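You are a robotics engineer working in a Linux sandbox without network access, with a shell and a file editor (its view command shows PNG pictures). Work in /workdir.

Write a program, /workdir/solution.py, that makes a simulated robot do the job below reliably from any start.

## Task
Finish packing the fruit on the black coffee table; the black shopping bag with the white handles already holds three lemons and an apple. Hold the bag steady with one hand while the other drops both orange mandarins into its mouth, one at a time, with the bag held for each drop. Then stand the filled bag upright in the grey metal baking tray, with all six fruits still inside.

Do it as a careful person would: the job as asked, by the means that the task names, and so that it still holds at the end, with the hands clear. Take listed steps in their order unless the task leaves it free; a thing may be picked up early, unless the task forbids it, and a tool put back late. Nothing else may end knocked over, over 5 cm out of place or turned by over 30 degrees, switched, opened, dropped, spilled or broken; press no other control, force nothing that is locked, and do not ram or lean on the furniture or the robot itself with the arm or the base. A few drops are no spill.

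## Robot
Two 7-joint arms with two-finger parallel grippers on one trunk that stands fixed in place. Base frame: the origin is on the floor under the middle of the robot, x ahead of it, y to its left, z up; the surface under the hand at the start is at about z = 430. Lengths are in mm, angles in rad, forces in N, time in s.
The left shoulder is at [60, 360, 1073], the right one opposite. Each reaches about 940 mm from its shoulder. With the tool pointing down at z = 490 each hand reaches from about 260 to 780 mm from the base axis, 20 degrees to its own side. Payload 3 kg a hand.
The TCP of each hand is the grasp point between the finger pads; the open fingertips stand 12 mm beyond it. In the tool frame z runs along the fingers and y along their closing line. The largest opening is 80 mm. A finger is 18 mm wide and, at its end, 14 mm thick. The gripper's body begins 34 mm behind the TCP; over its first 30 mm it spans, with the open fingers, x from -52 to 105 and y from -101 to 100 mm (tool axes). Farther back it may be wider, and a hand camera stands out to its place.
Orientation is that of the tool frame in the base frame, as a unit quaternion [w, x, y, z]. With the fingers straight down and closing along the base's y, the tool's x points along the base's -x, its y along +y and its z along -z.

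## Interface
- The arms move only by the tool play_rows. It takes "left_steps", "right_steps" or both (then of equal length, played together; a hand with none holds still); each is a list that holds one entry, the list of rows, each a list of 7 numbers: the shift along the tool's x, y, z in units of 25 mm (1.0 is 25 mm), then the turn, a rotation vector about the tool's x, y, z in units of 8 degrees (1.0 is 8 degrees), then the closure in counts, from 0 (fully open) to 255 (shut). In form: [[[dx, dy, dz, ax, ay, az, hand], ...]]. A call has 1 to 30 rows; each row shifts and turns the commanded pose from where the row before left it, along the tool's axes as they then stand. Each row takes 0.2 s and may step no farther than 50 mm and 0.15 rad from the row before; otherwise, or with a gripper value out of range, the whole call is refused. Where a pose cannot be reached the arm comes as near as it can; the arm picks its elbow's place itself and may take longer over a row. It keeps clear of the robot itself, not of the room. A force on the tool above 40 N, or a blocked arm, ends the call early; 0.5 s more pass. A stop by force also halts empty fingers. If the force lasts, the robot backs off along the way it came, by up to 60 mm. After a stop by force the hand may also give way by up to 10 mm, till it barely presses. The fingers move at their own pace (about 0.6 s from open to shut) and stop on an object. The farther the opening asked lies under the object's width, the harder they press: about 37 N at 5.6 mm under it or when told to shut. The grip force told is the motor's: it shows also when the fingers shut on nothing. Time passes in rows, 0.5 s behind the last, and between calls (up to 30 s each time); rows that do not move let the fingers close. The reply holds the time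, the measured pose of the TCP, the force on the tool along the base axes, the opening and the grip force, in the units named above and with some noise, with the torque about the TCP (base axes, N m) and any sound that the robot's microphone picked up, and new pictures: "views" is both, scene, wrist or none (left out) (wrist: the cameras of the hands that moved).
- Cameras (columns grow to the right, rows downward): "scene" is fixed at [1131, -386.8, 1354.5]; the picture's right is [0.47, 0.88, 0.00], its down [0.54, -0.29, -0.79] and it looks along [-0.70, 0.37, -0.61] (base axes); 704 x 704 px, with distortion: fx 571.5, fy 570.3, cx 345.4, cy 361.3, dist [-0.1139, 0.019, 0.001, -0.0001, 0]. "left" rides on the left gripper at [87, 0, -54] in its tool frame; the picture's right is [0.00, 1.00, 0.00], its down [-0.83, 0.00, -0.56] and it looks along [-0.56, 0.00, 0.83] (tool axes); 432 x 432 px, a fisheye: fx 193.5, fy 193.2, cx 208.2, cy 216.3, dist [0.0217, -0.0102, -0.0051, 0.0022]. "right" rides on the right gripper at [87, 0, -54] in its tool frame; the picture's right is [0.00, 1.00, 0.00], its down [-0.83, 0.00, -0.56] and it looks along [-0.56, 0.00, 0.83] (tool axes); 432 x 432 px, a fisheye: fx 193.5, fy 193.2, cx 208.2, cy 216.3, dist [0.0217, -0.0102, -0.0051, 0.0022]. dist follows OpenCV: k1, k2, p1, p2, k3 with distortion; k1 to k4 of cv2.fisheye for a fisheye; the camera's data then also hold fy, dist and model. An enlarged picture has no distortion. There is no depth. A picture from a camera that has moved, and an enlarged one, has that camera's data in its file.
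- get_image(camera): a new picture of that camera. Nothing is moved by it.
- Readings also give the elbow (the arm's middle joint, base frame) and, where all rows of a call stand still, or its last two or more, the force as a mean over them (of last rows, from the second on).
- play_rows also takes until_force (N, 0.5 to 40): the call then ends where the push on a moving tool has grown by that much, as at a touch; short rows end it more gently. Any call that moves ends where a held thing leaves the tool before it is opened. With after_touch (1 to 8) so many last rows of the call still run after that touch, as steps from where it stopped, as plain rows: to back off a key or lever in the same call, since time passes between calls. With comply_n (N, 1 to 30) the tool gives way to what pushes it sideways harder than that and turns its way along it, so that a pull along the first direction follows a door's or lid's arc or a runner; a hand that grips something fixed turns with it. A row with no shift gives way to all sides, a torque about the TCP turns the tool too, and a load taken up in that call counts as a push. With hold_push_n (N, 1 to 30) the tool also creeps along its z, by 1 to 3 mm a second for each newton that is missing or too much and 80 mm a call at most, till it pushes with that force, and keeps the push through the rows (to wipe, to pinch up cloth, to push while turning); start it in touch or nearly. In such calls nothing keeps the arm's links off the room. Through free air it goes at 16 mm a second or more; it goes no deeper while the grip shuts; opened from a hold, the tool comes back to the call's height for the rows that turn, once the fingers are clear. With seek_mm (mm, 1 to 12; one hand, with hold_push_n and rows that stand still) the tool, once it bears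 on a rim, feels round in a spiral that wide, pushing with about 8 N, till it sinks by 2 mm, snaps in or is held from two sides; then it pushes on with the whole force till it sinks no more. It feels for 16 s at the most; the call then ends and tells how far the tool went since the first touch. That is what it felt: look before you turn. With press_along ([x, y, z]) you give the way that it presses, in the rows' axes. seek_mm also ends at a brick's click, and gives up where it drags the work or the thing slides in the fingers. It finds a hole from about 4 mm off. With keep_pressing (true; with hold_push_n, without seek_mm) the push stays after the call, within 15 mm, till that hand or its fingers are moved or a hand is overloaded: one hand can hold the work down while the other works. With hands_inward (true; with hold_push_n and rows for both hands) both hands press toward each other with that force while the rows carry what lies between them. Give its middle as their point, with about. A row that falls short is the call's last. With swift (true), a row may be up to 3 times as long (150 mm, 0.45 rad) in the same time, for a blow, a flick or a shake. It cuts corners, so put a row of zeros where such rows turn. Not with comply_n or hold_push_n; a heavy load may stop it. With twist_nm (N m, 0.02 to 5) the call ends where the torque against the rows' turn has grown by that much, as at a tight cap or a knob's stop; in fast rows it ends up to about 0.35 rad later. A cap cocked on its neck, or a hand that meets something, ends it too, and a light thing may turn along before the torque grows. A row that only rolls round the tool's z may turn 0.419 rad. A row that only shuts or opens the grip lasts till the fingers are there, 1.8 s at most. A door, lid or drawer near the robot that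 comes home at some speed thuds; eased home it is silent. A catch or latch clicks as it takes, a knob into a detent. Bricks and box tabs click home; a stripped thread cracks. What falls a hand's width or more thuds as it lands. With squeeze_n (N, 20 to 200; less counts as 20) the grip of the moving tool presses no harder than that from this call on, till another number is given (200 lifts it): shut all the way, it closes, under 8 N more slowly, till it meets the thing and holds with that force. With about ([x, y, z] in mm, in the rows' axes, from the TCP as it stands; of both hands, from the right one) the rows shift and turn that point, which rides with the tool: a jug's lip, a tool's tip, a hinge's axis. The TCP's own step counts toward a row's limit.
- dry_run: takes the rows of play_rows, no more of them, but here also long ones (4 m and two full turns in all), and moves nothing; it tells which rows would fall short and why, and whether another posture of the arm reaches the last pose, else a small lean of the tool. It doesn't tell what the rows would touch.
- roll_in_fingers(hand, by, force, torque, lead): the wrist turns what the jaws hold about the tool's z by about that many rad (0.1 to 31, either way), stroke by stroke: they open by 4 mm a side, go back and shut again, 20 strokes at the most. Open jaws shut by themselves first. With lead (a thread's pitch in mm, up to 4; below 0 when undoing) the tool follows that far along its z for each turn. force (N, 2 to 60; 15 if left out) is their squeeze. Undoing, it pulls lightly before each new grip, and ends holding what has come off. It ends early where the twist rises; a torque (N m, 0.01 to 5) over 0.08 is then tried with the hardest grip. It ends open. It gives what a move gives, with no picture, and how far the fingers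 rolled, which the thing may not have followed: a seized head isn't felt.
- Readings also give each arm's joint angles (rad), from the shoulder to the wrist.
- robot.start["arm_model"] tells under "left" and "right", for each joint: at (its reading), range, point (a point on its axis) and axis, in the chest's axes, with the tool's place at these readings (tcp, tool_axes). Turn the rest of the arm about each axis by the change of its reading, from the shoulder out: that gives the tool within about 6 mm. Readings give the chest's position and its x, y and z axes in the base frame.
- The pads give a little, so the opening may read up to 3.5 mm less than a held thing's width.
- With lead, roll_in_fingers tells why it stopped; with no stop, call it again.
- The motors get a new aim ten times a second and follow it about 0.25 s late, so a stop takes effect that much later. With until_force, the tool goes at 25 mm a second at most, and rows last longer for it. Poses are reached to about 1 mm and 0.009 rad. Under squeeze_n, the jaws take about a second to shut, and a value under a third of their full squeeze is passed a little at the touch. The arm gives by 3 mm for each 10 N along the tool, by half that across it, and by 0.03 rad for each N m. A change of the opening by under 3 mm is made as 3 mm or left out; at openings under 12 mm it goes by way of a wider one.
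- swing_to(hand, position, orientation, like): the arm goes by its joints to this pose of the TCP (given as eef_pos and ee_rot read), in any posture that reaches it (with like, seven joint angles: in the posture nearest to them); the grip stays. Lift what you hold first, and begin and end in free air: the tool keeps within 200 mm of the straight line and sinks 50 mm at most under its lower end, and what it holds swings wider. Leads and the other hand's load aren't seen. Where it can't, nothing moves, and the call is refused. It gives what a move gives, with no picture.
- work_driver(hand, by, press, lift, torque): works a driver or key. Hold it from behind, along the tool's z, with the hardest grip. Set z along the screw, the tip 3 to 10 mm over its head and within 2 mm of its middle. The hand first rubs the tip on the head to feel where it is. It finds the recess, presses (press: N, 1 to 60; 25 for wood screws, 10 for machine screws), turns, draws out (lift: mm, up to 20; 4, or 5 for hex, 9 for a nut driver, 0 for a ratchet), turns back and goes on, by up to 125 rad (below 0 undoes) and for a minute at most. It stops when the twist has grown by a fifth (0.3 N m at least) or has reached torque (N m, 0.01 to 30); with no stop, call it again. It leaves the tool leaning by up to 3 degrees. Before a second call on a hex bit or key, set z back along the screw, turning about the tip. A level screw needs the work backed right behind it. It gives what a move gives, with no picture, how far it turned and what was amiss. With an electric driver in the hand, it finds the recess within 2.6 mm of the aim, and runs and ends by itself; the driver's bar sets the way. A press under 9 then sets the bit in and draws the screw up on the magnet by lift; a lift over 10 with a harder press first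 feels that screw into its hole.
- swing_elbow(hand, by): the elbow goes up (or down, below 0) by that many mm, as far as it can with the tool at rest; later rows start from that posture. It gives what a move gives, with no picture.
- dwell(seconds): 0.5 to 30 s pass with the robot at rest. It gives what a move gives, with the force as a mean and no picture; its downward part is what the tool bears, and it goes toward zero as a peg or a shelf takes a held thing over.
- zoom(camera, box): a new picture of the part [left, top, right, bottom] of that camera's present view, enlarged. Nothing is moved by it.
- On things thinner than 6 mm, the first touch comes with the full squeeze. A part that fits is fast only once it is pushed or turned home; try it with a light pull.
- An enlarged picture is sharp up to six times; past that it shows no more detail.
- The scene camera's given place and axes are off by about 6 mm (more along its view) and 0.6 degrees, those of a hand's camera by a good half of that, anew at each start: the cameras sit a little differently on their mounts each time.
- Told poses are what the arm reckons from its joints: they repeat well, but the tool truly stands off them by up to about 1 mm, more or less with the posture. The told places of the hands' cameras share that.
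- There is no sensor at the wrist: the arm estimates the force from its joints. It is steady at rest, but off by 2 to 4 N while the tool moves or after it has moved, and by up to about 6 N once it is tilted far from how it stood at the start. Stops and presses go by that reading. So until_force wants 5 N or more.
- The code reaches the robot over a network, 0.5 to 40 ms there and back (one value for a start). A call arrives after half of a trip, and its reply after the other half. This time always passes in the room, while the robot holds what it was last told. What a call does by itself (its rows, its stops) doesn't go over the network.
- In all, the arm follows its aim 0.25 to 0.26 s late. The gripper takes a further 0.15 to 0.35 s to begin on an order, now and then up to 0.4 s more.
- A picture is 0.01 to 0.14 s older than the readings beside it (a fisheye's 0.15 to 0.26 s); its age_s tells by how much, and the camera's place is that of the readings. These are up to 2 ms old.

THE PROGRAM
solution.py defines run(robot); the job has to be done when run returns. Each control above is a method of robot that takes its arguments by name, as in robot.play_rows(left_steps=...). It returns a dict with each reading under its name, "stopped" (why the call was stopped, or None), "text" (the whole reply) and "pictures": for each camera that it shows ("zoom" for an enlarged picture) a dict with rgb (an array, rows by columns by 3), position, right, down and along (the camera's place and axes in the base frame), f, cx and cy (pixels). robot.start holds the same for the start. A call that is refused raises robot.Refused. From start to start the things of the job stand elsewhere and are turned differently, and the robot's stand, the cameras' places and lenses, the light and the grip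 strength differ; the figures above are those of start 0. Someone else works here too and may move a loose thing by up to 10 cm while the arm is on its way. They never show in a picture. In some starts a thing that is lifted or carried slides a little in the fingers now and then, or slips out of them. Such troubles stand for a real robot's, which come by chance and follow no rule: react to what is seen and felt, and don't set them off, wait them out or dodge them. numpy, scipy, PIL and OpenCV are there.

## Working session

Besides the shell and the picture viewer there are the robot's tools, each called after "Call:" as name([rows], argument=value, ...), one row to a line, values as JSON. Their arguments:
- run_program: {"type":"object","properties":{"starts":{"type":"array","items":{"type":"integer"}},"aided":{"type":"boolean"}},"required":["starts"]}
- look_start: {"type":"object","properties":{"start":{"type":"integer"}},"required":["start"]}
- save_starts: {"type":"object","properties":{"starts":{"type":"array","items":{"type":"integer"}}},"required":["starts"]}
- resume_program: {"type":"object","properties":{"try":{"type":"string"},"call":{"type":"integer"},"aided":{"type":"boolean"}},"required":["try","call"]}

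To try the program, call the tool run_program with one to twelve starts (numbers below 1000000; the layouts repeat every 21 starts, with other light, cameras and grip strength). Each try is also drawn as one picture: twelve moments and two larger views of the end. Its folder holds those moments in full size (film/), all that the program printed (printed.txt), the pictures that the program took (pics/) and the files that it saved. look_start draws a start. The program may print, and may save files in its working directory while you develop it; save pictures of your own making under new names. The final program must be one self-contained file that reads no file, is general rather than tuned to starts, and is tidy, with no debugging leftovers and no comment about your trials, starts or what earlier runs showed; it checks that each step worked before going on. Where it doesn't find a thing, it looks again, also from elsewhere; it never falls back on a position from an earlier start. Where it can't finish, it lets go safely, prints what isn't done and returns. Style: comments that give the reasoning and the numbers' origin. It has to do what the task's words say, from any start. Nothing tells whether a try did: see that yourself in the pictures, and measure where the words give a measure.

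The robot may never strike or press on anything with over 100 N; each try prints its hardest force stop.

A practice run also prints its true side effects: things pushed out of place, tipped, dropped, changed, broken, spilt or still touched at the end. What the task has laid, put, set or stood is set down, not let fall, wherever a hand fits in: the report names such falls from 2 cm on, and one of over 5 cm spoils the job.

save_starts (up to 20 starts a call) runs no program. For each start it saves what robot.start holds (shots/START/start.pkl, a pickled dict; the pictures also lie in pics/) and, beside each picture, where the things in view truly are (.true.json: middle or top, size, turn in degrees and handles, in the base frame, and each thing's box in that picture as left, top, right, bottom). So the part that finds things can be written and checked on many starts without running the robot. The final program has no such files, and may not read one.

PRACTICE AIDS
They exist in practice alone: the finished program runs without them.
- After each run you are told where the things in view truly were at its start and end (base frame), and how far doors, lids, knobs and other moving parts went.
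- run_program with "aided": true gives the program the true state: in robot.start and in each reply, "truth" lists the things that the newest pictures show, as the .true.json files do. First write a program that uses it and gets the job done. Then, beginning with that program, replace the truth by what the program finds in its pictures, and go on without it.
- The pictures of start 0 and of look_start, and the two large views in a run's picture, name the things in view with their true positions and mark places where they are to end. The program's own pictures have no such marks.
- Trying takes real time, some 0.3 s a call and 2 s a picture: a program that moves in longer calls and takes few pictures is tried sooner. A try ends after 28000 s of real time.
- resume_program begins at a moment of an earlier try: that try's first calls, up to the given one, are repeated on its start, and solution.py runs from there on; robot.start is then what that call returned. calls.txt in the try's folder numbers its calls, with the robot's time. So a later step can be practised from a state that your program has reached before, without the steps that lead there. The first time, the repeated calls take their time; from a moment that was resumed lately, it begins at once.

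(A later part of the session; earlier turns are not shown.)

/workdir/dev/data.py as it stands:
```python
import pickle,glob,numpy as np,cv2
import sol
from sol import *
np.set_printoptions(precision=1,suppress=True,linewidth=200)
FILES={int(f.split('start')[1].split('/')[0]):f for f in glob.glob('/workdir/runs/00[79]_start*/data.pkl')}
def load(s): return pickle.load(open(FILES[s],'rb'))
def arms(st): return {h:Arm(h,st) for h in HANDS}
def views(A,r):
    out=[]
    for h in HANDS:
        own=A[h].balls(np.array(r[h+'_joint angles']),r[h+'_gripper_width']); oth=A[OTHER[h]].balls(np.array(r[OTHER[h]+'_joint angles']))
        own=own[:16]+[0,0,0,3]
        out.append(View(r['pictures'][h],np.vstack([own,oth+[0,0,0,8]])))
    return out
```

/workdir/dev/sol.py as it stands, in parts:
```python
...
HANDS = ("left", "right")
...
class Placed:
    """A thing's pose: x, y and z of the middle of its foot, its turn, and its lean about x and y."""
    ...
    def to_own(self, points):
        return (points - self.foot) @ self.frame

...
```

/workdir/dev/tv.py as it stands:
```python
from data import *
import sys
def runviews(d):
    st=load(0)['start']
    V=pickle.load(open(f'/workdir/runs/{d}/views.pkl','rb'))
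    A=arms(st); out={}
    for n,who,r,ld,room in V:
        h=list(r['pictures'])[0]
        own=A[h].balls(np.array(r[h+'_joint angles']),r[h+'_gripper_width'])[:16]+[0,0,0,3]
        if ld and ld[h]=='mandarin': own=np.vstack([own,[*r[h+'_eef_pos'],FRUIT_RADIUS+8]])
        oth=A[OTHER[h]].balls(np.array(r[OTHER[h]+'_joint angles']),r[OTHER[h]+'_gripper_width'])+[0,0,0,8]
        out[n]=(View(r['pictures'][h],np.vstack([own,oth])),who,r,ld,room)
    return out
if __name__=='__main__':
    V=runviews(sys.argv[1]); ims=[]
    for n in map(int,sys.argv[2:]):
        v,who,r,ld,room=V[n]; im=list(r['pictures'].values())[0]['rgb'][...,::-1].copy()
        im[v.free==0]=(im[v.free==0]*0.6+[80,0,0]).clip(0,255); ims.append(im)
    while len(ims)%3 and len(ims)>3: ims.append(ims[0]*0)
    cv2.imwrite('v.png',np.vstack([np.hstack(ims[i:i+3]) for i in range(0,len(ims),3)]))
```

```bash
cd /workdir; for s in 2 7 8; do echo "== $s"; grep -v 'fit_tray -\|fit_bag -\|centre_fruit' runs/013_start$s/log.txt | grep -B9 -A16 'SETBACK the .* hand does not hold' | sed 's/ q\[[^]]*\]//g; s/STOP.*hand)/STOP/; s/ m\[[^]]*\]//g' | cut -c1-190; done
```

```text
== 2
62 t118 get_i view<see_bag<grasp_bag<carry<stand_in_tray  right s[439, 285, 619, 0, 0] b[629, -242, 439, -97, 0] 
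     fit_bag ([436.7, 284.7, 431.3, -1.3, 0.0], 0.96, 24)
63 t119 play_ approach<grasp_bag<carry<stand_in_tray  | l [441, 449, 856] w79.7 F[0, 0, 2] | r [434, 119, 857] w79.9 F[2, 0, -2] 
64 t123 play_ approach<grasp_bag<carry<stand_in_tray  | l [439, 410, 800] w79.7 F[0, 0, 0] | r [433, 160, 799] w79.9 F[1, 1, -2] 
65 t123 get_i view<see_bag<grasp_bag<carry<stand_in_tray  left s[439, 285, 619, 0, 0] b[629, -242, 439, -97, 0] 
66 t123 get_i view<see_bag<grasp_bag<carry<stand_in_tray  right s[439, 285, 619, 0, 0] b[629, -242, 439, -97, 0] 
     fit_bag ([437.3, 286.2, 431.6, -1.2, 0.0], 1.0, 24)
67 t129 play_ set_grip<grasp_bag<carry<stand_in_tray  | l [439, 409, 800] w13.1 F[2, -4, 3] | r [433, 161, 800] w13.0 F[-1, 4, 1] 
68 t131 play_ carry_to<carry<stand_in_tray  | l [439, 411, 832] w11.2 F[0, 2, -2] | r [432, 160, 832] w0.0 F[2, 1, -2] STOP: the held thing left the tool; the commanded pose is now the measu
SETBACK the right hand does not hold the bag
69 t132 play_ set_down<recover  | l [439, 411, 830] w0.0 F[1, 2, -1] STOP: the held thing left the tool; the commanded pose is now the measured one
70 t135 play_ set_grip<release<set_down<recover  | l [439, 412, 830] w79.7 F[0, 3, 1] | r [432, 160, 832] w79.9 F[2, 1, -2] 
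71 t136 play_ retreat<release<set_down<recover  | l [440, 469, 928] w79.9 F[0, 1, -9] | r [431, 102, 929] w79.9 F[1, 1, -3] 
72 t138 swing enter<park<survey  | l [564, 290, 1006] w79.7 F[0, 2, -6] dq0.05 dp2.3 
73 t142 swing enter<park<survey  | r [566, -290, 1009] w79.9 F[2, -2, -2] dq0.01 dp0.9 
74 t142 get_i view<survey  left s[530, 304, 804, -38, 25] b[629, -242, 439, -97, 0] 
75 t142 get_i view<survey  right s[530, 303, 805, -38, 24] b[629, -242, 439, -97, 0] 
76 t144 swing enter<look_from<survey  | r [652, -32, 930] w79.9 F[1, 0, -2] dq0.01 dp0.6 
77 t145 play_ enter<look_from<survey  | r [651, -32, 908] w79.9 F[1, -1, -3] 
78 t145 get_i view<look_from<survey  right s[535, 305, 804, -38, 26] b[629, -242, 439, -97, 0] 
79 t146 play_ retreat<look_from<survey  | r [652, -32, 930] w79.9 F[2, -1, -4] 
80 t148 swing enter<park<survey  | r [566, -290, 1008] w79.9 F[1, -2, -3] dq0.01 dp0.5 
81 t150 swing enter<look_from<survey  | r [412, 33, 930] w79.9 F[1, 0, -1] dq0.02 dp1.1 
82 t151 play_ enter<look_from<survey  | r [412, 31, 908] w79.9 F[0, 0, -2] 
83 t151 get_i view<look_from<survey  right s[542, 308, 803, -37, 27] b[629, -242, 439, -97, 0] 
84 t152 play_ retreat<look_from<survey  | r [412, 32, 930] w79.9 F[0, -2, -2] 
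== 7
81 t160 play_ set_grip<grasp_bag<carry<stand_in_tray  | l [446, 439, 798] w13.2 F[-2, -4, 4] | r [444, 190, 798] w13.2 F[-1, 2, 1] 
82 t162 play_ carry_to<carry<stand_in_tray  | l [445, 437, 829] w12.1 F[-2, -9, -3] | r [444, 191, 831] w11.7 F[0, 5, -5] 
83 t164 play_ carry_to<carry<stand_in_tray  | l [481, 260, 832] w12.5 F[0, -9, -3] | r [491, 12, 831] w12.5 F[-1, 7, -2] 
84 t164 get_i view<carry<stand_in_tray  left s[482, 142, 647, 2, 2] b[578, -284, 439, -82, 0] 
85 t164 get_i view<carry<stand_in_tray  right s[483, 142, 647, 2, 2] b[578, -284, 439, -82, 0] 
86 t167 play_ carry_to<carry<stand_in_tray  | l [516, 79, 832] w12.5 F[-2, -8, -3] | r [536, -169, 831] w12.3 F[-1, 5, -4] 
87 t167 get_i view<carry<stand_in_tray  left s[521, -39, 646, 5, 1] b[578, -284, 439, -82, 0] 
88 t167 get_i view<carry<stand_in_tray  right s[521, -40, 646, 5, 1] b[578, -284, 439, -82, 0] 
89 t170 play_ carry_to<carry<stand_in_tray  | l [540, -32, 835] w13.0 F[0, -1, 3] | r [568, -286, 833] w0.0 F[1, 0, 0] STOP: the held thing left the tool; the commanded pose is now the measu
SETBACK the right hand does not hold the bag
90 t171 play_ set_down<recover  | l [540, -31, 834] w13.6 F[0, -1, 2] STOP: the force on the tool changed by as much as was asked; the commanded pose now lies on the row's line, as far along
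91 t173 play_ set_grip<release<set_down<recover  | l [540, -32, 834] w79.6 F[-1, -3, 1] | r [568, -286, 834] w79.6 F[1, 0, 0] 
92 t175 play_ retreat<release<set_down<recover  | l [532, 26, 930] w79.6 F[-1, -3, 2] | r [575, -342, 930] w79.6 F[1, 0, 0] 
93 t177 swing enter<park<survey  | l [565, 291, 1008] w79.6 F[-1, -4, -1] dq0.04 dp0.9 
94 t180 swing enter<park<survey  | r [566, -290, 1008] w79.6 F[-1, 1, 0] dq0.00 dp0.5 
95 t180 get_i view<survey  left s[537, -91, 635, 8, 7] b[579, -288, 439, -82, 0] 
96 t180 get_i view<survey  right s[537, -90, 635, 8, 7] b[579, -288, 439, -82, 0] 
     fit_bag ([536.7, -55.6, 433.2, 7.5, 0.0], 0.88, 24)
     fit_bag ([536.6, -55.7, 433.1, 7.5, 0.0], 0.88, 24)
     fit_bag ([558.0, -53.2, 431.4, 2.6, 0.0], 0.71, 24)
     fit_tray ([583.1, -292.2, 430.3, 6.5, 0.0], 0.7, 27)
     find_mandarins []
97 t182 swing enter<look_from<measure_tray<stand_in_tray  | r [649, -273, 930] w79.6 F[-1, 2, 1] dq0.01 dp0.4 
98 t184 play_ enter<look_from<measure_tray<stand_in_tray  | r [650, -273, 765] w79.6 F[1, 0, 1] 
99 t184 get_i view<look_from<measure_tray<stand_in_tray  right s[536, -90, 635, 7, 7] b[579, -288, 439, -82, 0] 
100 t186 play_ retreat<look_from<measure_tray<stand_in_tray  | r [649, -272, 931] w79.6 F[0, 2, 1] 
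== 8
95 t185 play_ set_grip<grasp_bag<carry<stand_in_tray  | l [690, -155, 799] w13.2 F[1, -2, -2] | r [691, -405, 799] w13.2 F[-1, -3, 3] 
96 t187 play_ carry_to<carry<stand_in_tray  | l [690, -157, 829] w12.9 F[0, -3, -6] | r [690, -401, 830] w12.9 F[-1, 3, -3] 
97 t190 play_ carry_to<carry<stand_in_tray  | l [655, 4, 833] w12.5 F[1, -4, -4] | r [664, -246, 832] w12.9 F[-1, 2, -2] 
98 t190 get_i view<carry<stand_in_tray  left s[660, -130, 647, -178, 2] b[587, 251, 439, -84, 0] 
99 t190 get_i view<carry<stand_in_tray  right s[660, -130, 647, -178, 2] b[587, 251, 439, -84, 0] 
100 t193 play_ carry_to<carry<stand_in_tray  | l [622, 162, 832] w12.5 F[2, -5, -4] | r [639, -88, 832] w12.5 F[-4, 2, -4] 
101 t193 get_i view<carry<stand_in_tray  left s[631, 28, 646, -176, 2] b[587, 251, 439, -84, 0] 
102 t193 get_i view<carry<stand_in_tray  right s[631, 28, 646, -176, 2] b[587, 251, 439, -84, 0] 
103 t194 play_ carry_to<carry<stand_in_tray  | l [616, 192, 833] w0.0 F[1, 2, -2] | r [634, -60, 833] w13.2 F[-2, -6, 2] STOP: the held thing left the tool; the commanded pose is now the mea
SETBACK the left hand does not hold the bag
104 t196 play_ set_down<recover  | r [635, -61, 831] w12.9 F[-1, -4, 1] STOP: the force on the tool changed by as much as was asked; the commanded pose now lies on the row's line, as far alo
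105 t197 play_ set_grip<release<set_down<recover  | l [615, 193, 833] w79.9 F[1, 1, -2] | r [634, -60, 833] w79.9 F[0, -6, 1] 
106 t199 play_ retreat<release<set_down<recover  | l [612, 250, 930] w79.9 F[1, 1, -1] | r [638, -119, 930] w79.9 F[-3, -3, 3] 
107 t201 swing enter<park<survey  | l [566, 290, 1008] w79.9 F[2, 0, -1] dq0.02 dp0.5 
108 t203 swing enter<park<survey  | r [565, -290, 1008] w79.9 F[-1, -2, 2] dq0.00 dp0.5 
109 t203 get_i view<survey  left s[641, 17, 632, -176, 6] b[588, 252, 439, -83, 0] 
110 t203 get_i view<survey  right s[641, 17, 632, -176, 6] b[588, 252, 439, -83, 0] 
     fit_bag ([622.2, 12.3, 437.8, 1.8, 0.0], 0.96, 24)
     fit_tray ([583.2, 260.0, 430.6, 6.7, 0.0], 0.93, 30)
     fit_tray ([575.4, 327.5, 430.6, 6.0, 0.0], 0.68, 40)
     find_mandarins []
111 t205 swing enter<look_from<measure_tray<stand_in_tray  | l [559, 278, 930] w79.9 F[2, 1, -1] dq0.01 dp0.6 
112 t207 play_ enter<look_from<measure_tray<stand_in_tray  | l [560, 279, 688] w79.9 F[2, 1, -1] 
113 t207 get_i view<look_from<measure_tray<stand_in_tray  left s[641, 17, 632, -176, 6] b[588, 252, 439, -83, 0] 
114 t210 play_ retreat<look_from<measure_tray<stand_in_tray  | l [558, 279, 931] w79.9 F[2, 0, -1] 
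115 t214 swing enter<look_from<measure_tray<stand_in_tray  | l [515, 252, 930] w79.9 F[2, 1, 0] dq0.08 dp0.6 
```

```bash
cd /workdir; ls runs | sed 's/_start/ /' | awk '{a[$1]=a[$1]" "$2} END{for(k in a) print k, a[k]}' | sort; for d in runs/00[2-68]_* runs/010_*; do echo "== $d"; grep -v '^$' $d/printed.txt | cut -c1-170 | head -14; done | head -150
```

```text
003  0
004  0
005  0
006  0
007  0 1 10 11 2 3 4 5 6 7 8 9
008  10 4
009  12 13 14 15 16 17 18 19 20 21 22 29
010  0
011  0
012  0
013  1 10 2 3 4 5 6 7 8 9
== runs/003_start0
[{'name': 'shopping bag', 'centre': [371.0, 180.0, 619.0], 'size': [200.0, 270.0, 379.0], 'yaw': 0.0, 'tilt': 0, 'foot_top_z': [430.0, 809.0]}, {'name': 'mandarin', 'cent
2.86 times; it has an f, cx and cy of its own
{'position': array([1131. , -386.8, 1354.5]), 'right': array([0.5, 0.9, 0. ]), 'down': array([ 0.5, -0.3, -0.8]), 'along': array([-0.7,  0.4, -0.6]), 'f': 1637.0, 'cx': 7
left to [371. 310. 900.] err [ 0.2  0.  -0.6] 0.002 F [0.4, -0.4, -0.2] T [-0.07, -0.01, -0.02] w 80.0 q [0.106, -0.368, 0.066, 2.985, 0.047, 0.524, 0.127] None
right to [371.  50. 900.] err [-0.4  0.7 -0.8] 0.003 F [1.0, -1.7, 2.5] T [0.15, 0.14, -0.01] w 80.0 q [0.538, 0.188, 0.38, 2.342, -0.122, 0.628, 1.012] None
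clock: 3.8
left_eef_pos: [371.2, 310.0, 899.4]
left_ee_rot: [0.001, 0.0, 1.0, 0.0]
left_wrist_force: [0.4, -0.4, -0.2]
left_torque: [-0.07, -0.01, -0.02]
left_gripper_width: 80.0
left_grip_force: 0.1
left_joint angles: [0.106, -0.368, 0.066, 2.985, 0.047, 0.524, 0.127]
left_elbow: [22.9, 359.0, 1396.9]
== runs/004_start0
left to [380.  347.  869.3] err [-0.2 -0.4 -0.3] 0.000 F [1.6, 1.0, -0.2] T [-0.1, 0.28, -0.03] w 80.0 q [0.103, -0.162, -0.229, 2.878, 0.838, 0.674, -0.852] None
right to [ 481. -319.  750.] err [-0.3  0.  -0.3] 0.002 F [0.5, -0.2, -0.6] T [-0.02, 0.03, 0.32] w 80.0 q [0.087, 0.504, 0.0, 2.299, 0.054, 0.773, 0.04] None
left to [380. 307. 800.] err [ 0.1  0.  -0.2] 0.003 F [1.5, 0.5, 0.6] T [-0.24, 0.26, -0.08] w 80.0 q [0.209, 0.126, -0.14, 2.798, 1.279, 0.564, -1.147] None
left grip 255 12.1 36.7 [1.2, 4.8, 4.1]
right to [464.  -52.8 848.9] err [-0.2 -0.2 -0.3] 0.007 F [-1.1, -1.0, -0.1] T [0.0, 0.06, 0.03] w 80.0 q [-0.035, 0.318, 0.632, 2.471, 0.106, 0.269, -1.112] None
right to [464.  -45.1 569.9] err [-0.6  1.4  0.1] 0.006 F [-0.5, -0.8, 0.7] T [-0.04, 0.19, 0.12] w 80.0 q [0.293, 1.131, 0.258, 2.063, -0.101, -0.138, -1.077] None
right to [464. -14. 454.] err [0.3 0.  0.1] 0.006 F [-0.5, -1.3, 1.7] T [-0.04, 0.08, 0.21] w 80.0 q [0.394, 1.492, 0.227, 1.662, -0.103, -0.115, -1.061] None
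right grip 255 55.8 17.2 [-0.9, -1.7, 2.2]
right to [464.  -45.1 569.9] err [-0.4 -0.  -0.8] 0.003 F [-0.1, 0.6, -1.7] T [-0.12, 0.03, -0.1] w 55.8 q [0.302, 1.131, 0.244, 2.063, -0.134, -0.143, -1.044] None
right to [371. -20. 880.] err [ 0.3 -1.6  0. ] 0.004 F [-0.5, -0.5, -1.5] T [0.02, 0.18, -0.04] w 55.8 q [-0.124, 0.106, 0.941, 2.642, 0.358, 0.264, -1.103] None
right to [371. 170. 880.] err [0.3 1.1 1. ] 0.005 F [-0.1, -2.0, -0.1] T [0.09, 0.14, -0.01] w 55.8 q [0.48, 0.463, 0.534, 2.142, -0.192, 0.382, -0.461] None
right to [371. 170. 770.] err [ 0.9  0.  -0.5] 0.005 F [0.8, -0.5, 0.3] T [-0.06, 0.1, 0.2] w 55.8 q [0.623, 0.707, 0.358, 2.077, -0.314, 0.192, -0.394] None
['heard: thud'] [{'name': 'shopping bag', 'centre': [370.0, 182.0, 620.0], 'size': [200.0, 270.0, 379.0], 'yaw': 0.0, 'tilt': 1, 'foot_top_z': [429.0, 811.0]}, {'name': '
right to [371. 170. 880.] err [-0.6  0.3  0.4] 0.004 F [0.8, -2.3, -0.6] T [0.2, 0.0, 0.07] w 79.6 q [0.476, 0.461, 0.538, 2.142, -0.199, 0.391, -0.454] None
== runs/005_start0
start [{'name': 'shopping bag', 'centre': [371.0, 180.0, 619.0], 'size': [200.0, 270.0, 379.0], 'yaw': 0.0, 'tilt': 0, 'foot_top_z': [430.0, 809.0]}]
20s [{'name': 'shopping bag', 'centre': [371.0, 180.0, 619.0], 'size': [200.0, 270.0, 379.0], 'yaw': 0.0, 'tilt': 0, 'foot_top_z': [430.0, 809.0]}]
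left to [380. 307. 880.] err [-0.7  0.3  0. ] 0.002 F [1.8, 0.2, 1.1] T [-0.03, 0.2, 0.01] w 80.0 q [0.105, -0.264, 0.072, 2.967, 0.044, 0.436, 0.134] None
left to [380. 307. 800.] err [-0.1 -0.7  0.2] 0.000 F [-1.0, 0.1, 0.6] T [-0.12, 0.03, 0.05] w 80.0 q [0.091, 0.096, 0.061, 2.934, -0.054, 0.112, 0.204] None
left grip 255 10.5 36.3 [-0.2, 0.2, 0.3]
vertical [{'name': 'shopping bag', 'centre': [371.0, 178.0, 619.0], 'size': [200.0, 270.0, 379.0], 'yaw': 0.0, 'tilt': 0, 'foot_top_z': [430.0, 809.0]}]
vertical 10s [{'name': 'shopping bag', 'centre': [371.0, 178.0, 619.0], 'size': [200.0, 270.0, 379.0], 'yaw': 0.0, 'tilt': 0, 'foot_top_z': [430.0, 809.0]}]
left to [380. 317. 800.] err [ 0.4 -0.8  0.3] 0.006 F [-0.9, -2.7, 1.5] T [-0.25, -0.17, -0.05] w 9.8 q [0.047, 0.093, 0.079, 2.941, -0.014, 0.106, 0.138] None
+10y [{'name': 'shopping bag', 'centre': [371.0, 184.0, 622.0], 'size': [200.0, 270.0, 379.0], 'yaw': 0.0, 'tilt': 1, 'foot_top_z': [430.0, 815.0]}]
left to [380. 297. 800.] err [0.4 2.2 1.8] 0.007 F [-1.7, 7.1, 7.8] T [-0.09, 0.02, 0.01] w 9.8 q [0.126, 0.091, 0.042, 2.932, -0.086, 0.12, 0.255] None
-10y [{'name': 'shopping bag', 'centre': [371.0, 173.0, 620.0], 'size': [200.0, 270.0, 379.0], 'yaw': 0.0, 'tilt': 1, 'foot_top_z': [429.0, 811.0]}]
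left to [380. 307. 800.] err [ 0.8 -2.5  0.4] 0.003 F [-0.4, -1.7, 9.1] T [-0.35, -0.21, -0.13] w 9.8 q [0.087, 0.098, 0.07, 2.934, -0.045, 0.11, 0.202] None
left to [380. 307. 808.] err [-1.5  1.7 -3. ] 0.011 F [-1.3, 1.7, -2.2] T [0.01, -0.21, -0.23] w 9.8 q [0.094, 0.07, 0.051, 2.941, -0.075, 0.138, 0.215] None
+8z [{'name': 'shopping bag', 'centre': [369.0, 185.0, 621.0], 'size': [200.0, 270.0, 379.0], 'yaw': 0.0, 'tilt': 1, 'foot_top_z': [429.0, 814.0]}]
== runs/006_start0
  dwell 80.0 0.1 [-0.02, 0.01, 0.01]
start [371.0, 180.0, 619.0] 0
left to [380. 307. 880.] err [ 0.  -0.1 -0.1] 0.002 F [-0.3, 1.1, 0.0] T [-0.02, -0.03, 0.01] w 80.0 q [0.106, -0.26, 0.072, 2.964, 0.044, 0.435, 0.136] None
left to [380. 307. 800.] err [-0.5  0.1  0.4] 0.000 F [-0.4, 0.3, 1.2] T [-0.16, -0.05, 0.01] w 80.0 q [0.089, 0.094, 0.061, 2.937, -0.052, 0.112, 0.201] None
left grip 208 15.2 0.6 [-0.2, 2.4, 1.2]
  dwell 15.2 0.7 [-0.2, 2.16, 1.21]
c208 [371.0, 180.0, 619.0] 0
left grip 150 33.1 0.1 [-0.2, 0.6, 1.2]
left grip 213 13.7 6.6 [-0.1, 0.1, 1.2]
  dwell 13.3 4.8 [-0.11, -0.04, 1.24]
c213 [371.0, 179.0, 619.0] 0
left grip 150 33.1 0.1 [-0.3, 0.4, 1.2]
left grip 217 13.3 8.7 [-0.3, 0.3, 1.2]
  dwell 12.9 8.0 [-0.33, 0.33, 1.32]
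== runs/008_start10
== runs/008_start4
== runs/010_start0
 run
    try: _run(P)
         ~~~~^^^
  File "solution.py", line 1202, in run
    job.survey()
    ~~~~~~~~~~^^
  File "solution.py", line 992, in survey
    views = [self.body.view(hand) for hand in free]
             ~~~~~~~~~~~~~~^^^^^^
  File "solution.py", line 827, in view
    self.reading.update(self.robot.get_image(camera=hand))
                        ~~~~~~~~~~~~~~~~~~~~^^^^^^^^^^^^^
  File "solution.py", line 1242, in call
    s.log(s.n, 't%.0f' % r['clock'], name[:5], who, o, 'STOP ' + r['stopped'] if r.get('stopped') else '')
```

```bash
cd /workdir/dev; python3 tv.py 013_start7 79 84 87 80 85 88; cp v.png m0.png; python3 tv.py 013_start2 65 66 74 75 78 83
```

```text
(no output)
```

View /workdir/dev/m0.png

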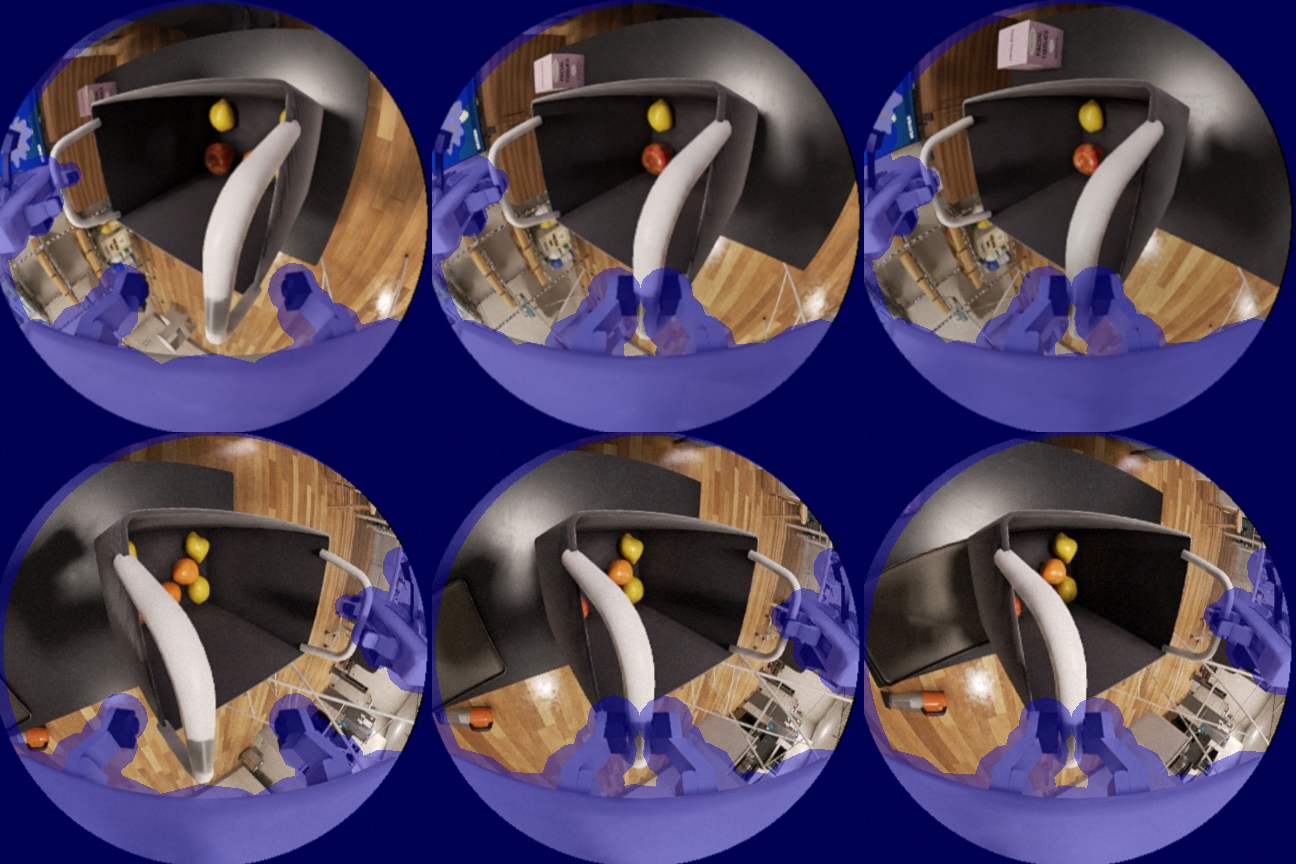

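View /workdir/dev/v.png

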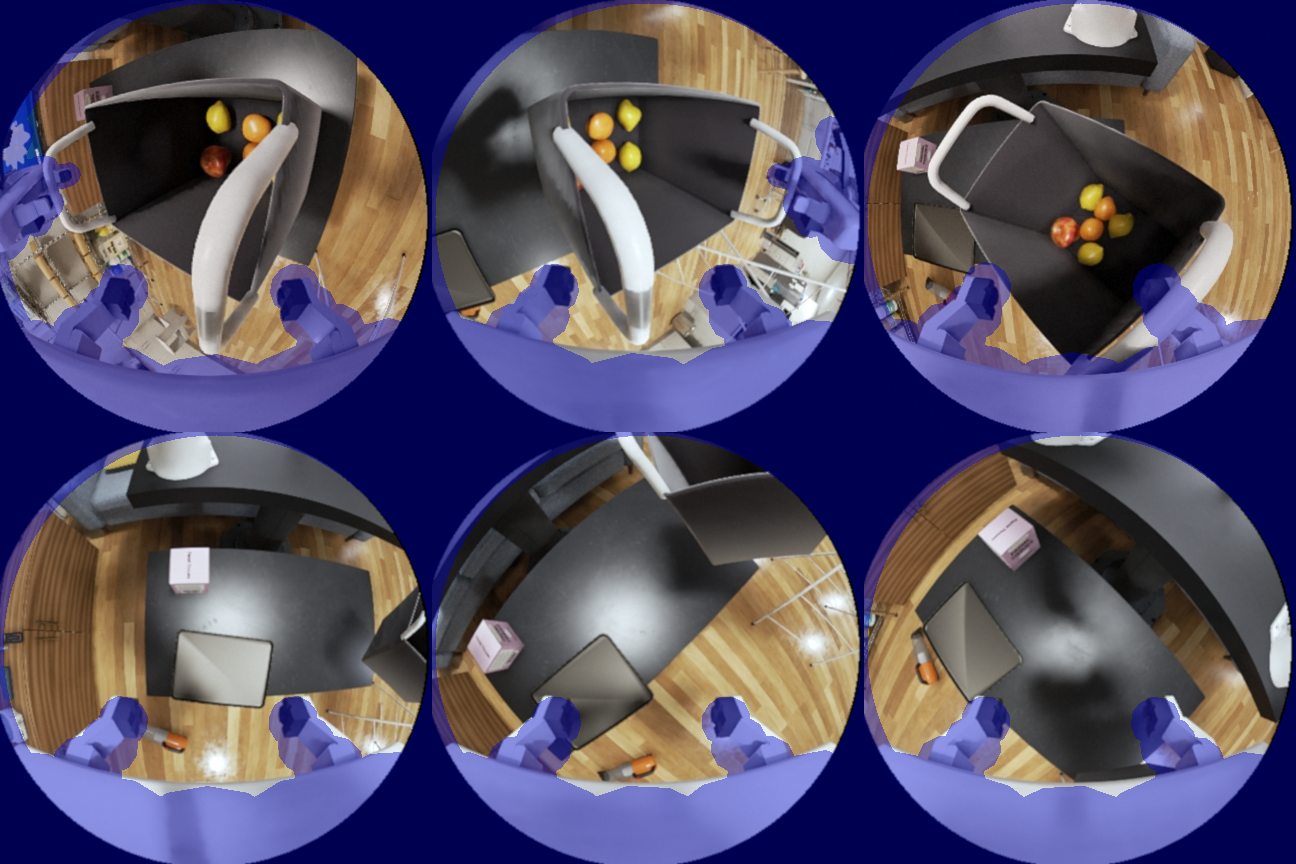

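```bash
cd /workdir; sed -n '1,200p' runs/007_start0/solution.py | grep -n -A70 '^def run' | cut -c1-170; for d in runs/007_start{0,1,2,7,8} runs/009_start{12,13}; do echo "== $d"; ls $d | tr '\n' ' '; echo; cut -c1-150 $d/printed.txt | grep -v ' to \[' | head -12; done
```

```text
46:def run(robot):
47-    b=B(robot)
48-    T={}
49-    for t in robot.start['truth']: T.setdefault(t['name'],[]).append(t)
50-    out={'start':robot.start}
51-    R=Ry(22)@DOWN
52-    out['survey']=b.move(left=(np.array([540,230,980]),R),right=(np.array([540,-230,980]),R),views='both',step=45)
53-    for t in out['survey']['truth']: T.setdefault(t['name'],[]).append(t)
54-    bag=np.array(T['shopping bag'][0]['centre']); tray=np.array(T['baking sheet'][0]['centre'])
55-    hb,ht=('left','right') if bag[1]>tray[1] else ('right','left')
56-    R2=Ry(28)@DOWN
57-    out['near']=b.move(**{hb:(np.array([bag[0]+10,bag[1]+(25 if hb=='left' else -25),930]),R),ht:(np.array([tray[0]+10,tray[1],720]),R2)},views='both',step=45)
58-    out['T']=T; out['hb']=hb
59-    r=b.close('right',255); r=b.close('left',255); 
60-    b.save('data',out)
== runs/007_start0
calls.txt data.pkl film film.png pics printed.txt solution.py 
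right grip 255 0.0 29.4 [0.3, 0.2, 0.8]
left grip 255 0.0 26.9 [1.6, -0.9, -0.7]
== runs/007_start1
calls.txt data.pkl film film.png pics printed.txt solution.py 
right grip 255 0.0 31.7 [-1.4, -0.3, 1.7]
left grip 255 0.0 32.0 [0.3, -0.2, 1.3]
== runs/007_start2
calls.txt data.pkl film film.png pics printed.txt solution.py 
right grip 255 0.0 33.1 [0.5, -1.7, -3.0]
left grip 255 0.0 29.7 [0.8, -0.1, 2.5]
== runs/007_start7
calls.txt data.pkl film film.png pics printed.txt solution.py 
right grip 255 0.0 31.9 [-0.1, 0.4, 0.6]
left grip 255 0.0 29.4 [-1.0, -1.5, 1.5]
== runs/007_start8
calls.txt data.pkl film film.png pics printed.txt solution.py 
right grip 255 0.0 27.3 [1.1, -1.6, -0.3]
left grip 255 0.0 30.1 [2.4, 0.5, 0.0]
== runs/009_start12
calls.txt data.pkl film film.png pics printed.txt solution.py 
== runs/009_start13
calls.txt data.pkl film film.png pics printed.txt solution.py 
```

```bash
cd /workdir; grep -A60 '^def run' runs/009_start12/solution.py | cut -c1-170; ls runs/008_start4; grep -v ' to \[' runs/006_start0/printed.txt | cut -c1-120 | sed -n '10,70p'
```

```text
def run(robot):
    b=B(robot)
    T={}
    for t in robot.start['truth']: T.setdefault(t['name'],[]).append(t)
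    out={'start':robot.start}
    R=Ry(22)@DOWN
    out['survey']=b.move(left=(np.array([540,230,980]),R),right=(np.array([540,-230,980]),R),views='both',step=45)
    for t in out['survey']['truth']: T.setdefault(t['name'],[]).append(t)
    bag=np.array(T['shopping bag'][0]['centre']); tray=np.array(T['baking sheet'][0]['centre'])
    hb,ht=('left','right') if bag[1]>tray[1] else ('right','left')
    R2=Ry(28)@DOWN
    out['near']=b.move(**{hb:(np.array([bag[0]+10,bag[1]+(25 if hb=='left' else -25),930]),R),ht:(np.array([tray[0]+10,tray[1],720]),R2)},views='both',step=45)
    out['T']=T; out['hb']=hb
    b.save('data',out)
calls.txt
film
film.png
log.txt
pics
printed.txt
solution.py
left grip 150 33.1 0.1 [-0.3, 0.4, 1.2]
left grip 217 13.3 8.7 [-0.3, 0.3, 1.2]
  dwell 12.9 8.0 [-0.33, 0.33, 1.32]
c217 [371.0, 179.0, 619.0] 0
left grip 150 33.1 0.1 [-0.3, 0.5, 1.2]
left grip 255 12.9 17.2 [-0.3, 0.4, 1.2]
  dwell 12.5 18.0 [-0.31, 0.4, 1.37]
sq20 [371.0, 179.0, 619.0] 0
left grip 0 79.6 0.0 [-0.3, 0.4, 1.2]
left grip 255 13.7 18.4 [2.8, -1.0, -1.5]
  dwell 13.7 18.3 [2.62, -1.08, -1.56]
tilted sq20 [371.0, 179.0, 619.0] 0
left grip 150 32.8 0.1 [2.4, -2.9, -1.7]
left grip 215 13.7 7.8 [3.0, -0.6, -1.7]
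  dwell 14.0 7.2 [2.68, -0.75, -1.73]
tilted c215 [371.0, 179.0, 620.0] 0
left grip 100 48.8 0.1 [2.7, -2.8, -1.5]
  dwell 48.8 0.1 [1.4, 1.12, 0.27]
rim open [371.0, 179.0, 619.0] 0
left grip 255 3.1 17.1 [2.1, 1.2, 0.0]
  dwell 3.1 18.4 [1.51, 1.52, 0.0]
rim sq20 [371.0, 179.0, 619.0] 0
  dwell 4.7 22.6 [0.25, 1.15, -6.9]
lift sq20 [379.0, 181.0, 651.0] 5
left grip 150 33.5 0.1 [0.1, 0.8, -0.1]
left grip 255 3.1 36.3 [-1.7, 1.1, 0.1]
  dwell 3.1 37.1 [-1.59, 1.15, 0.07]
rim full [371.0, 180.0, 619.0] 0
  dwell 3.1 37.5 [-2.15, 0.21, -6.23]
lift full [373.0, 180.0, 654.0] 1
left grip 150 33.1 0.0 [0.4, 1.0, 0.1]
```

```bash
cd /workdir; grep -A70 '^def run' runs/008_start4/solution.py | cut -c1-190; cut -c1-140 runs/008_start4/log.txt | grep -v ' to \[' ; echo; cut -c1-140 runs/008_start10/log.txt | grep -v ' to \['; grep -v ' to \[' runs/006_start0/printed.txt | cut -c1-120 | sed -n '41,90p'; cat dev/base.py | cut -c1-200
```

```text
def run(robot):
    b=B(robot)
    T=robot.start['truth']
    bag=np.array([t for t in T if t['name']=='shopping bag'][0]['centre'])
    ms=[np.array(t['centre']) for t in T if t['name']=='mandarin']
    b.move(left=(np.array([450,520,1000]),DOWN))
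    for m in ms:
        R=Rx(20)@Rz(90)@DOWN
        if m[0]>560: R=Ry(-15)@R
        b.move(right=(m-R[:,2]*150+[0,0,250],R))
        b.move(right=(m-R[:,2]*120,R))
        b.move(right=(m,R),step=15); b.close('right',255,squeeze_n=20)
        b.move(right=(m-R[:,2]*120,R))
        b.move(right=(np.array([bag[0],bag[1]-250,880]),R))
        b.move(right=(np.array([bag[0],bag[1],880]),R))
        b.move(right=(np.array([bag[0],bag[1],820]),R),step=15)
        b.close('right',0)
        b.move(right=(np.array([bag[0],bag[1]-10,880]),R))
        b.move(right=(np.array([bag[0],bag[1]-250,880]),R))
    b.move(right=(np.array([500,-300,1000]),DOWN))
    def z(tag):
        r=robot.dwell(seconds=3); print('  dwell',r['left_gripper_width'],r['left_grip_force'],r['left_mean force'],r['left_torque'])
        r=robot.get_image(camera='scene')
        t=[t for t in r['truth'] if t['name']=='shopping bag'][0]
        print('##',tag,t['centre'],t['tilt'],t['foot_top_z'])
    R=Rz(-90)@DOWN
    for depth in (15,29):
        g=np.array(b.truth()[0]['centre'])*[1,1,0]+[98,-10,731-depth]
        b.move(left=(g+[0,0,170],R),squeeze_n=200); b.move(left=(g,R),step=15); b.close('left',255); z('rim')
        for dz in (20,40,60):
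            b.move(left=(g+[0,0,dz],R),step=5); z('lift %d'%dz)
        b.move(left=(g,R),step=5,until_force=15)
        b.close('left',150);b.move(left=(g+[0,0,170],R),views='wrist')
right grip 255 53.9 18.3 [0.5, 0.7, -0.2]
right grip 0 80.1 0.1 [-0.7, -1.3, -0.4]
right grip 255 55.6 17.7 [-0.4, 1.5, 1.7]
right grip 0 79.8 0.1 [-1.7, -0.2, 0.8]
left grip 255 3.8 24.8 [0.4, 0.8, 2.2]
  dwell 3.5 25.0 [0.28, 0.88, 2.11] [-0.14, 0.05, 0.0]
## rim [472.0, 130.0, 619.0] 0 [430.0, 809.0]
  dwell 4.9 24.7 [-0.09, -0.56, -7.99] [0.1, -0.55, -0.07]
## lift 20 [484.0, 129.0, 628.0] 7 [427.0, 829.0]
  dwell 5.2 24.9 [-0.41, -0.19, -8.71] [-0.05, -0.48, -0.07]
## lift 40 [484.0, 129.0, 647.0] 7 [447.0, 848.0]
  dwell 5.2 25.1 [-0.31, 0.12, -7.59] [-0.09, -0.58, -0.1]
## lift 60 [486.0, 130.0, 667.0] 8 [466.0, 868.0]
left grip 150 33.2 0.0 [-0.9, 0.5, 0.8]
left grip 255 3.1 24.7 [-0.9, -0.3, 2.7]
  dwell 3.1 25.1 [-0.75, -0.47, 2.68] [0.03, -0.11, 0.01]
## rim [475.0, 129.0, 619.0] 0 [430.0, 809.0]
  dwell 4.5 25.4 [-0.7, 0.99, -9.72] [-0.18, -0.68, -0.02]
## lift 20 [485.0, 129.0, 628.0] 7 [427.0, 828.0]
  dwell 4.9 25.1 [0.84, 1.12, -9.98] [-0.05, -0.4, -0.11]
## lift 40 [485.0, 129.0, 648.0] 7 [448.0, 848.0]
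  dwell 4.9 25.2 [-0.03, -1.01, -9.83] [0.14, -0.48, -0.02]
## lift 60 [486.0, 129.0, 667.0] 7 [467.0, 868.0]
left grip 150 33.2 0.1 [-0.5, 0.1, 0.9]

right grip 255 52.3 21.8 [-0.3, 0.7, 0.6]
right grip 0 80.0 0.0 [0.1, 0.8, -0.3]
right grip 255 53.8 21.6 [1.0, -0.8, 2.4]
right grip 0 79.6 0.0 [0.5, 1.4, -1.3]
left grip 255 3.9 22.6 [4.1, -0.3, 1.3]
  dwell 3.9 22.0 [2.76, -0.54, 1.2] [0.17, 0.2, 0.02]
## rim [439.0, 330.0, 619.0] 0 [430.0, 809.0]
  dwell 5.5 22.2 [1.39, -0.67, -5.52] [-0.18, -0.13, -0.07]
## lift 20 [450.0, 330.0, 628.0] 7 [428.0, 828.0]
  dwell 6.2 21.7 [0.33, -0.65, -6.2] [0.06, -0.31, -0.05]
## lift 40 [456.0, 329.0, 644.0] 10 [440.0, 847.0]
  dwell 6.2 22.1 [-0.06, 0.92, -7.88] [-0.14, -0.28, -0.11]
## lift 60 [457.0, 330.0, 664.0] 10 [460.0, 867.0]
left grip 150 33.1 1.1 [3.6, -1.3, 1.8]
left grip 255 3.1 22.0 [0.7, -0.3, 1.2]
  dwell 3.1 21.6 [0.69, -0.13, 1.32] [-0.04, 0.03, -0.04]
## rim [487.0, 331.0, 619.0] 0 [430.0, 809.0]
  dwell 5.1 22.1 [0.68, -0.23, -6.02] [-0.22, -0.04, -0.02]
## lift 20 [498.0, 332.0, 626.0] 7 [425.0, 827.0]
  dwell 5.5 22.4 [1.23, -0.26, -6.93] [-0.16, -0.3, -0.06]
## lift 40 [499.0, 332.0, 645.0] 8 [443.0, 847.0]
  dwell 5.5 21.7 [1.53, -0.65, -7.48] [0.07, -0.34, -0.19]
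## lift 60 [501.0, 330.0, 664.0] 9 [461.0, 867.0]
left grip 150 33.1 0.1 [0.7, -1.3, 2.8]
import numpy as np, cv2, pickle, time
from scipy.spatial.transform import Rotation as Rot
np.set_printoptions(precision=1,suppress=True,linewidth=200)
DOWN=np.diag([-1.,1,-1])
def Rz(d): return Rot.from_euler('z',d,degrees=True).as_matrix()
def Rx(d): return Rot.from_euler('x',d,degrees=True).as_matrix()
def Ry(d): return Rot.from_euler('y',d,degrees=True).as_matrix()
class B:
    def __init__(s,robot):
        s.r=robot; s.last=dict(robot.start); s.grip={'left':0,'right':0}; s.n=0
    def pose(s,h):
        q=s.last[h+'_ee_rot']
        return np.array(s.last[h+'_eef_pos'],float),Rot.from_quat([q[1],q[2],q[3],q[0]]).as_matrix()
    def note(s,r):
        s.last.update(r); return r
    def rows(s,h,p1,R1,n):
        p0,R0=s.pose(h); w=Rot.from_matrix(R0.T@R1).as_rotvec()/n; out=[]; R=R0
        for i in range(n):
            out.append([*(R.T@(np.array(p1)-p0)/n/25),*(w/np.radians(8)),s.grip[h]])
            R=R@Rot.from_rotvec(w).as_matrix()
        return [[float(v) for v in r] for r in out]
    def move(s,step=30,**kw):
        t={h:kw.pop(h) for h in ('left','right') if h in kw}
        n=1
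        for h,(p,R) in t.items():
            p0,R0=s.pose(h)
            n=max(n,int(np.ceil(np.linalg.norm(p-p0)/step)),int(np.ceil(Rot.from_matrix(R0.T@R).magnitude()/(0.004*step))))
        n=min(n,30)
        r=s.note(s.r.play_rows(**{h+'_steps':[s.rows(h,p,R,n)] for h,(p,R) in t.items()},**kw))
        for h,(p,R) in t.items():
            p0,R0=s.pose(h)
            print(h,'to',np.array(p,float),'err',p0-p,'%.3f'%Rot.from_matrix(R0.T@R).magnitude(),'F',r[h+'_wrist_force'],'T',r[h+'_torque'],'w',r[h+'_gripper_width'],'q',r[h+'_joint angles'],r['stoppe
        return r
    def close(s,h,c,**kw):
        s.grip[h]=c
        r=s.note(s.r.play_rows(**{h+'_steps':[[[0,0,0,0,0,0,c]]*3]},**kw))
        print(h,'grip',c,r[h+'_gripper_width'],r[h+'_grip_force'],r[h+'_wrist_force'])
        return r
    def save(s,name,r):
        pickle.dump(r,open(name+'.pkl','wb'))
    def truth(s,name='shopping bag',r=None):
        r=r or s.note(s.r.get_image(camera='scene'))
        t=r['truth']
        if isinstance(t,dict): t=t.get('things',t)
        return [x for x in t if x['name']==name]
```

```bash
cd /workdir/dev; cat > t8.py <<'EOF'
from data import *
import sys
for f in sorted(glob.glob('/workdir/runs/01[23]_start*/views.pkl')):
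    V=pickle.load(open(f,'rb')); print(f.split('/')[3])
    k=0
    for n,who,r,ld,room in V:
        if list(r['pictures'])[0]!='right' or 'carry' not in who: continue
        t=[t for t in r['truth'] if t['name']=='shopping bag']
        if not t: continue
        t=t[0]; b=Placed([*t['centre'],np.radians(t['yaw']),0,0])
        o=' '.join('%s %s w%.1f g%.0f'%(h[0],b.to_own(np.array(r[h+'_eef_pos']))-[9,0,182.5],r[h+'_gripper_width'],r[h+'_grip_force']) for h in HANDS)
        if r['left_eef_pos'][2]<850 and k<5: print('  ',n,int(r['clock']),o,'tilt',t['tilt']); k+=1
EOF
python3 t8.py
```

```text
012_start0
   76 136 l [ 11.  125.4  -2.7] w79.6 g0 r [ -32.5 -125.3   -3. ] w79.6 g0 tilt 0
   81 145 l [ 12.6 124.9  -2.6] w13.3 g22 r [ -29.4 -124.9   -3.3] w13.7 g21 tilt 1
   84 148 l [ 11.  124.2  -1.9] w13.3 g20 r [ -29.6 -126.7   -4.6] w13.7 g21 tilt 1
   87 152 l [ 13.2 123.9  -1.9] w13.3 g23 r [ -29.8 -126.9   -3.7] w14.0 g21 tilt 1
013_start1
   66 116 l [ -9.5 126.8  -2.9] w79.9 g0 r [  -9.3 -122.9   -2.7] w79.7 g0 tilt 0
   71 125 l [-11.2 125.6  -4.4] w12.8 g20 r [  -8.  -119.9   -0.3] w12.8 g21 tilt 0
   74 128 l [-10.4 124.7  -3.7] w12.8 g20 r [  -9.9 -120.9   -0.8] w12.8 g21 tilt 0
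   77 132 l [-10.8 126.4  -5.3] w12.9 g20 r [ -10.8 -120.1   -0.1] w12.9 g22 tilt 0
013_start10
   119 184 l [-20.9  96.2   4.9] w80.0 g0 r [  -1.7 -152.1   -8. ] w80.0 g0 tilt 0
   139 212 l [ -8.9 123.5  -2.6] w80.0 g0 r [ -11.5 -126.6   -2.9] w80.0 g0 tilt 0
   144 219 l [ -7.8 122.5  -1.9] w12.9 g22 r [ -12.9 -125.4   -1.8] w13.3 g22 tilt 0
   147 223 l [ -8.5 123.7  -3.7] w13.3 g22 r [ -12.6 -127.4   -3.5] w13.3 g22 tilt 0
   150 227 l [ -7.7 121.1  -0.8] w12.9 g21 r [ -12.3 -126.4   -2. ] w12.9 g22 tilt 1
013_start2
   66 122 l [ -8.9 125.4  -1.9] w79.7 g0 r [ -14.7 -124.8   -2.4] w79.9 g0 tilt 0
   178 282 l [ -5.7 122.1  -2.3] w79.7 g0 r [  -6.  -129.3   -2.2] w79.9 g0 tilt 0
   183 292 l [ -8.3 117.6   1.2] w13.0 g22 r [ -11.  -131.6    2.9] w12.8 g20 tilt 1
   186 296 l [ -8.  116.1   2.5] w11.9 g19 r [ -10.4 -132.2    2.7] w12.4 g19 tilt 2
   189 300 l [ -8.2 117.6   0.8] w12.8 g21 r [ -10.9 -133.2    1.1] w13.0 g21 tilt 2
013_start3
   66 120 l [ -8.3 122.9  -3.1] w80.0 g0 r [  -8.9 -126.8   -2.8] w80.0 g0 tilt 0
   71 128 l [ -8.7 124.2  -3.6] w12.7 g21 r [  -8.8 -124.2   -2.2] w12.9 g21 tilt 0
   74 131 l [ -8.9 124.5  -4.1] w12.9 g22 r [  -8.9 -124.8   -2.1] w12.9 g21 tilt 0
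   77 134 l [ -9.5 125.5  -4.8] w13.1 g22 r [  -9.6 -125.    -2.6] w13.3 g22 tilt 0
013_start4
   66 119 l [ -9.  127.1  -3.2] w79.8 g0 r [  -9.7 -123.5   -2.7] w80.1 g0 tilt 0
   71 127 l [ -9.  133.8   1.9] w13.3 g16 r [ -11.  -116.1    2. ] w12.9 g21 tilt 1
   74 130 l [ -9.9 132.2   2.5] w13.3 g16 r [  -8.9 -116.     2.3] w12.6 g20 tilt 1
   77 134 l [ -8.7 132.8   1.6] w13.3 g16 r [  -8.6 -116.7    1.3] w12.9 g21 tilt 1
013_start5
   69 123 l [-10.3 129.4  -2.9] w80.1 g0 r [  -9.8 -121.4   -3.1] w79.9 g0 tilt 0
   74 131 l [-10.3 127.3  -3.7] w13.2 g21 r [ -10.7 -121.3   -3. ] w13.0 g20 tilt 0
   77 135 l [-12.2 127.   -3.1] w13.4 g21 r [  -8.9 -121.6   -3.9] w12.3 g19 tilt 0
   80 139 l [-11.9 127.8  -4.1] w13.4 g20 r [ -11.2 -121.4   -4. ] w13.0 g20 tilt 1
013_start6
   73 125 l [ 11.9 125.4  -3. ] w80.1 g0 r [ -26.7 -125.6   -3. ] w79.8 g0 tilt 0
   97 165 l [ 13.4 125.1  -3. ] w80.1 g0 r [ -25.  -125.8   -3. ] w79.8 g0 tilt 0
   121 204 l [ 14.2 125.5  -2.7] w80.1 g0 r [ -26.9 -126.1   -3.4] w79.8 g0 tilt 0
   126 212 l [ 15.3 125.2  -2.8] w12.7 g18 r [ -26.1 -123.    -2.2] w13.0 g18 tilt 0
   129 215 l [ 15.1 124.1  -1.4] w13.0 g19 r [ -26.7 -125.8   -2.1] w13.3 g18 tilt 0
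013_start7
   80 155 l [ -3.9 125.6  -3.6] w79.6 g0 r [  -4.7 -124.3   -3.3] w79.6 g0 tilt 0
   85 164 l [ -6.6 117.5   2.5] w12.5 g20 r [  -5.6 -129.9    1.5] w12.5 g22 tilt 2
   88 167 l [ -3.2 119.3   3. ] w12.5 g21 r [  -4.8 -130.     2.7] w12.3 g21 tilt 1
   115 212 l [ -7.4 149.  -20.5] w79.6 g0 r [ -2.1 -98.7   3.1] w79.6 g0 tilt 7
   139 251 l [ -8.5 149.2 -21. ] w79.6 g0 r [ -3.2 -99.    3.3] w79.6 g0 tilt 6
013_start8
   94 180 l [  -5.1 -126.6   -3.1] w79.9 g0 r [-10.3 123.6  -2.6] w79.9 g0 tilt 0
   99 190 l [  -8.9 -133.9    3.1] w12.5 g23 r [ -8.7 116.4   2.7] w12.9 g24 tilt 2
   102 193 l [  -9.2 -134.     3.4] w12.5 g22 r [ -8.5 116.3   3. ] w12.5 g20 tilt 2
   129 235 l [  -7.4 -106.2    2.5] w79.9 g0 r [ -8.2 144.4 -17.5] w79.9 g0 tilt 6
   158 279 l [  -7.8 -107.4    1.5] w79.9 g0 r [ -9.2 141.7 -18.7] w79.9 g0 tilt 6
013_start9
   66 114 l [ -6.4 122.9  -2.6] w79.9 g0 r [  -9.7 -126.2   -2.3] w79.7 g0 tilt 0
   71 121 l [ -7.2 123.   -2.8] w13.2 g16 r [ -10.1 -125.7   -2.5] w13.2 g18 tilt 0
   74 124 l [ -7.8 122.9  -3. ] w13.2 g17 r [  -9.4 -126.5   -2.4] w13.2 g18 tilt 0
   77 127 l [ -6.  122.2  -2.8] w13.2 g17 r [  -9.7 -126.6   -2.1] w13.2 g18 tilt 0
```

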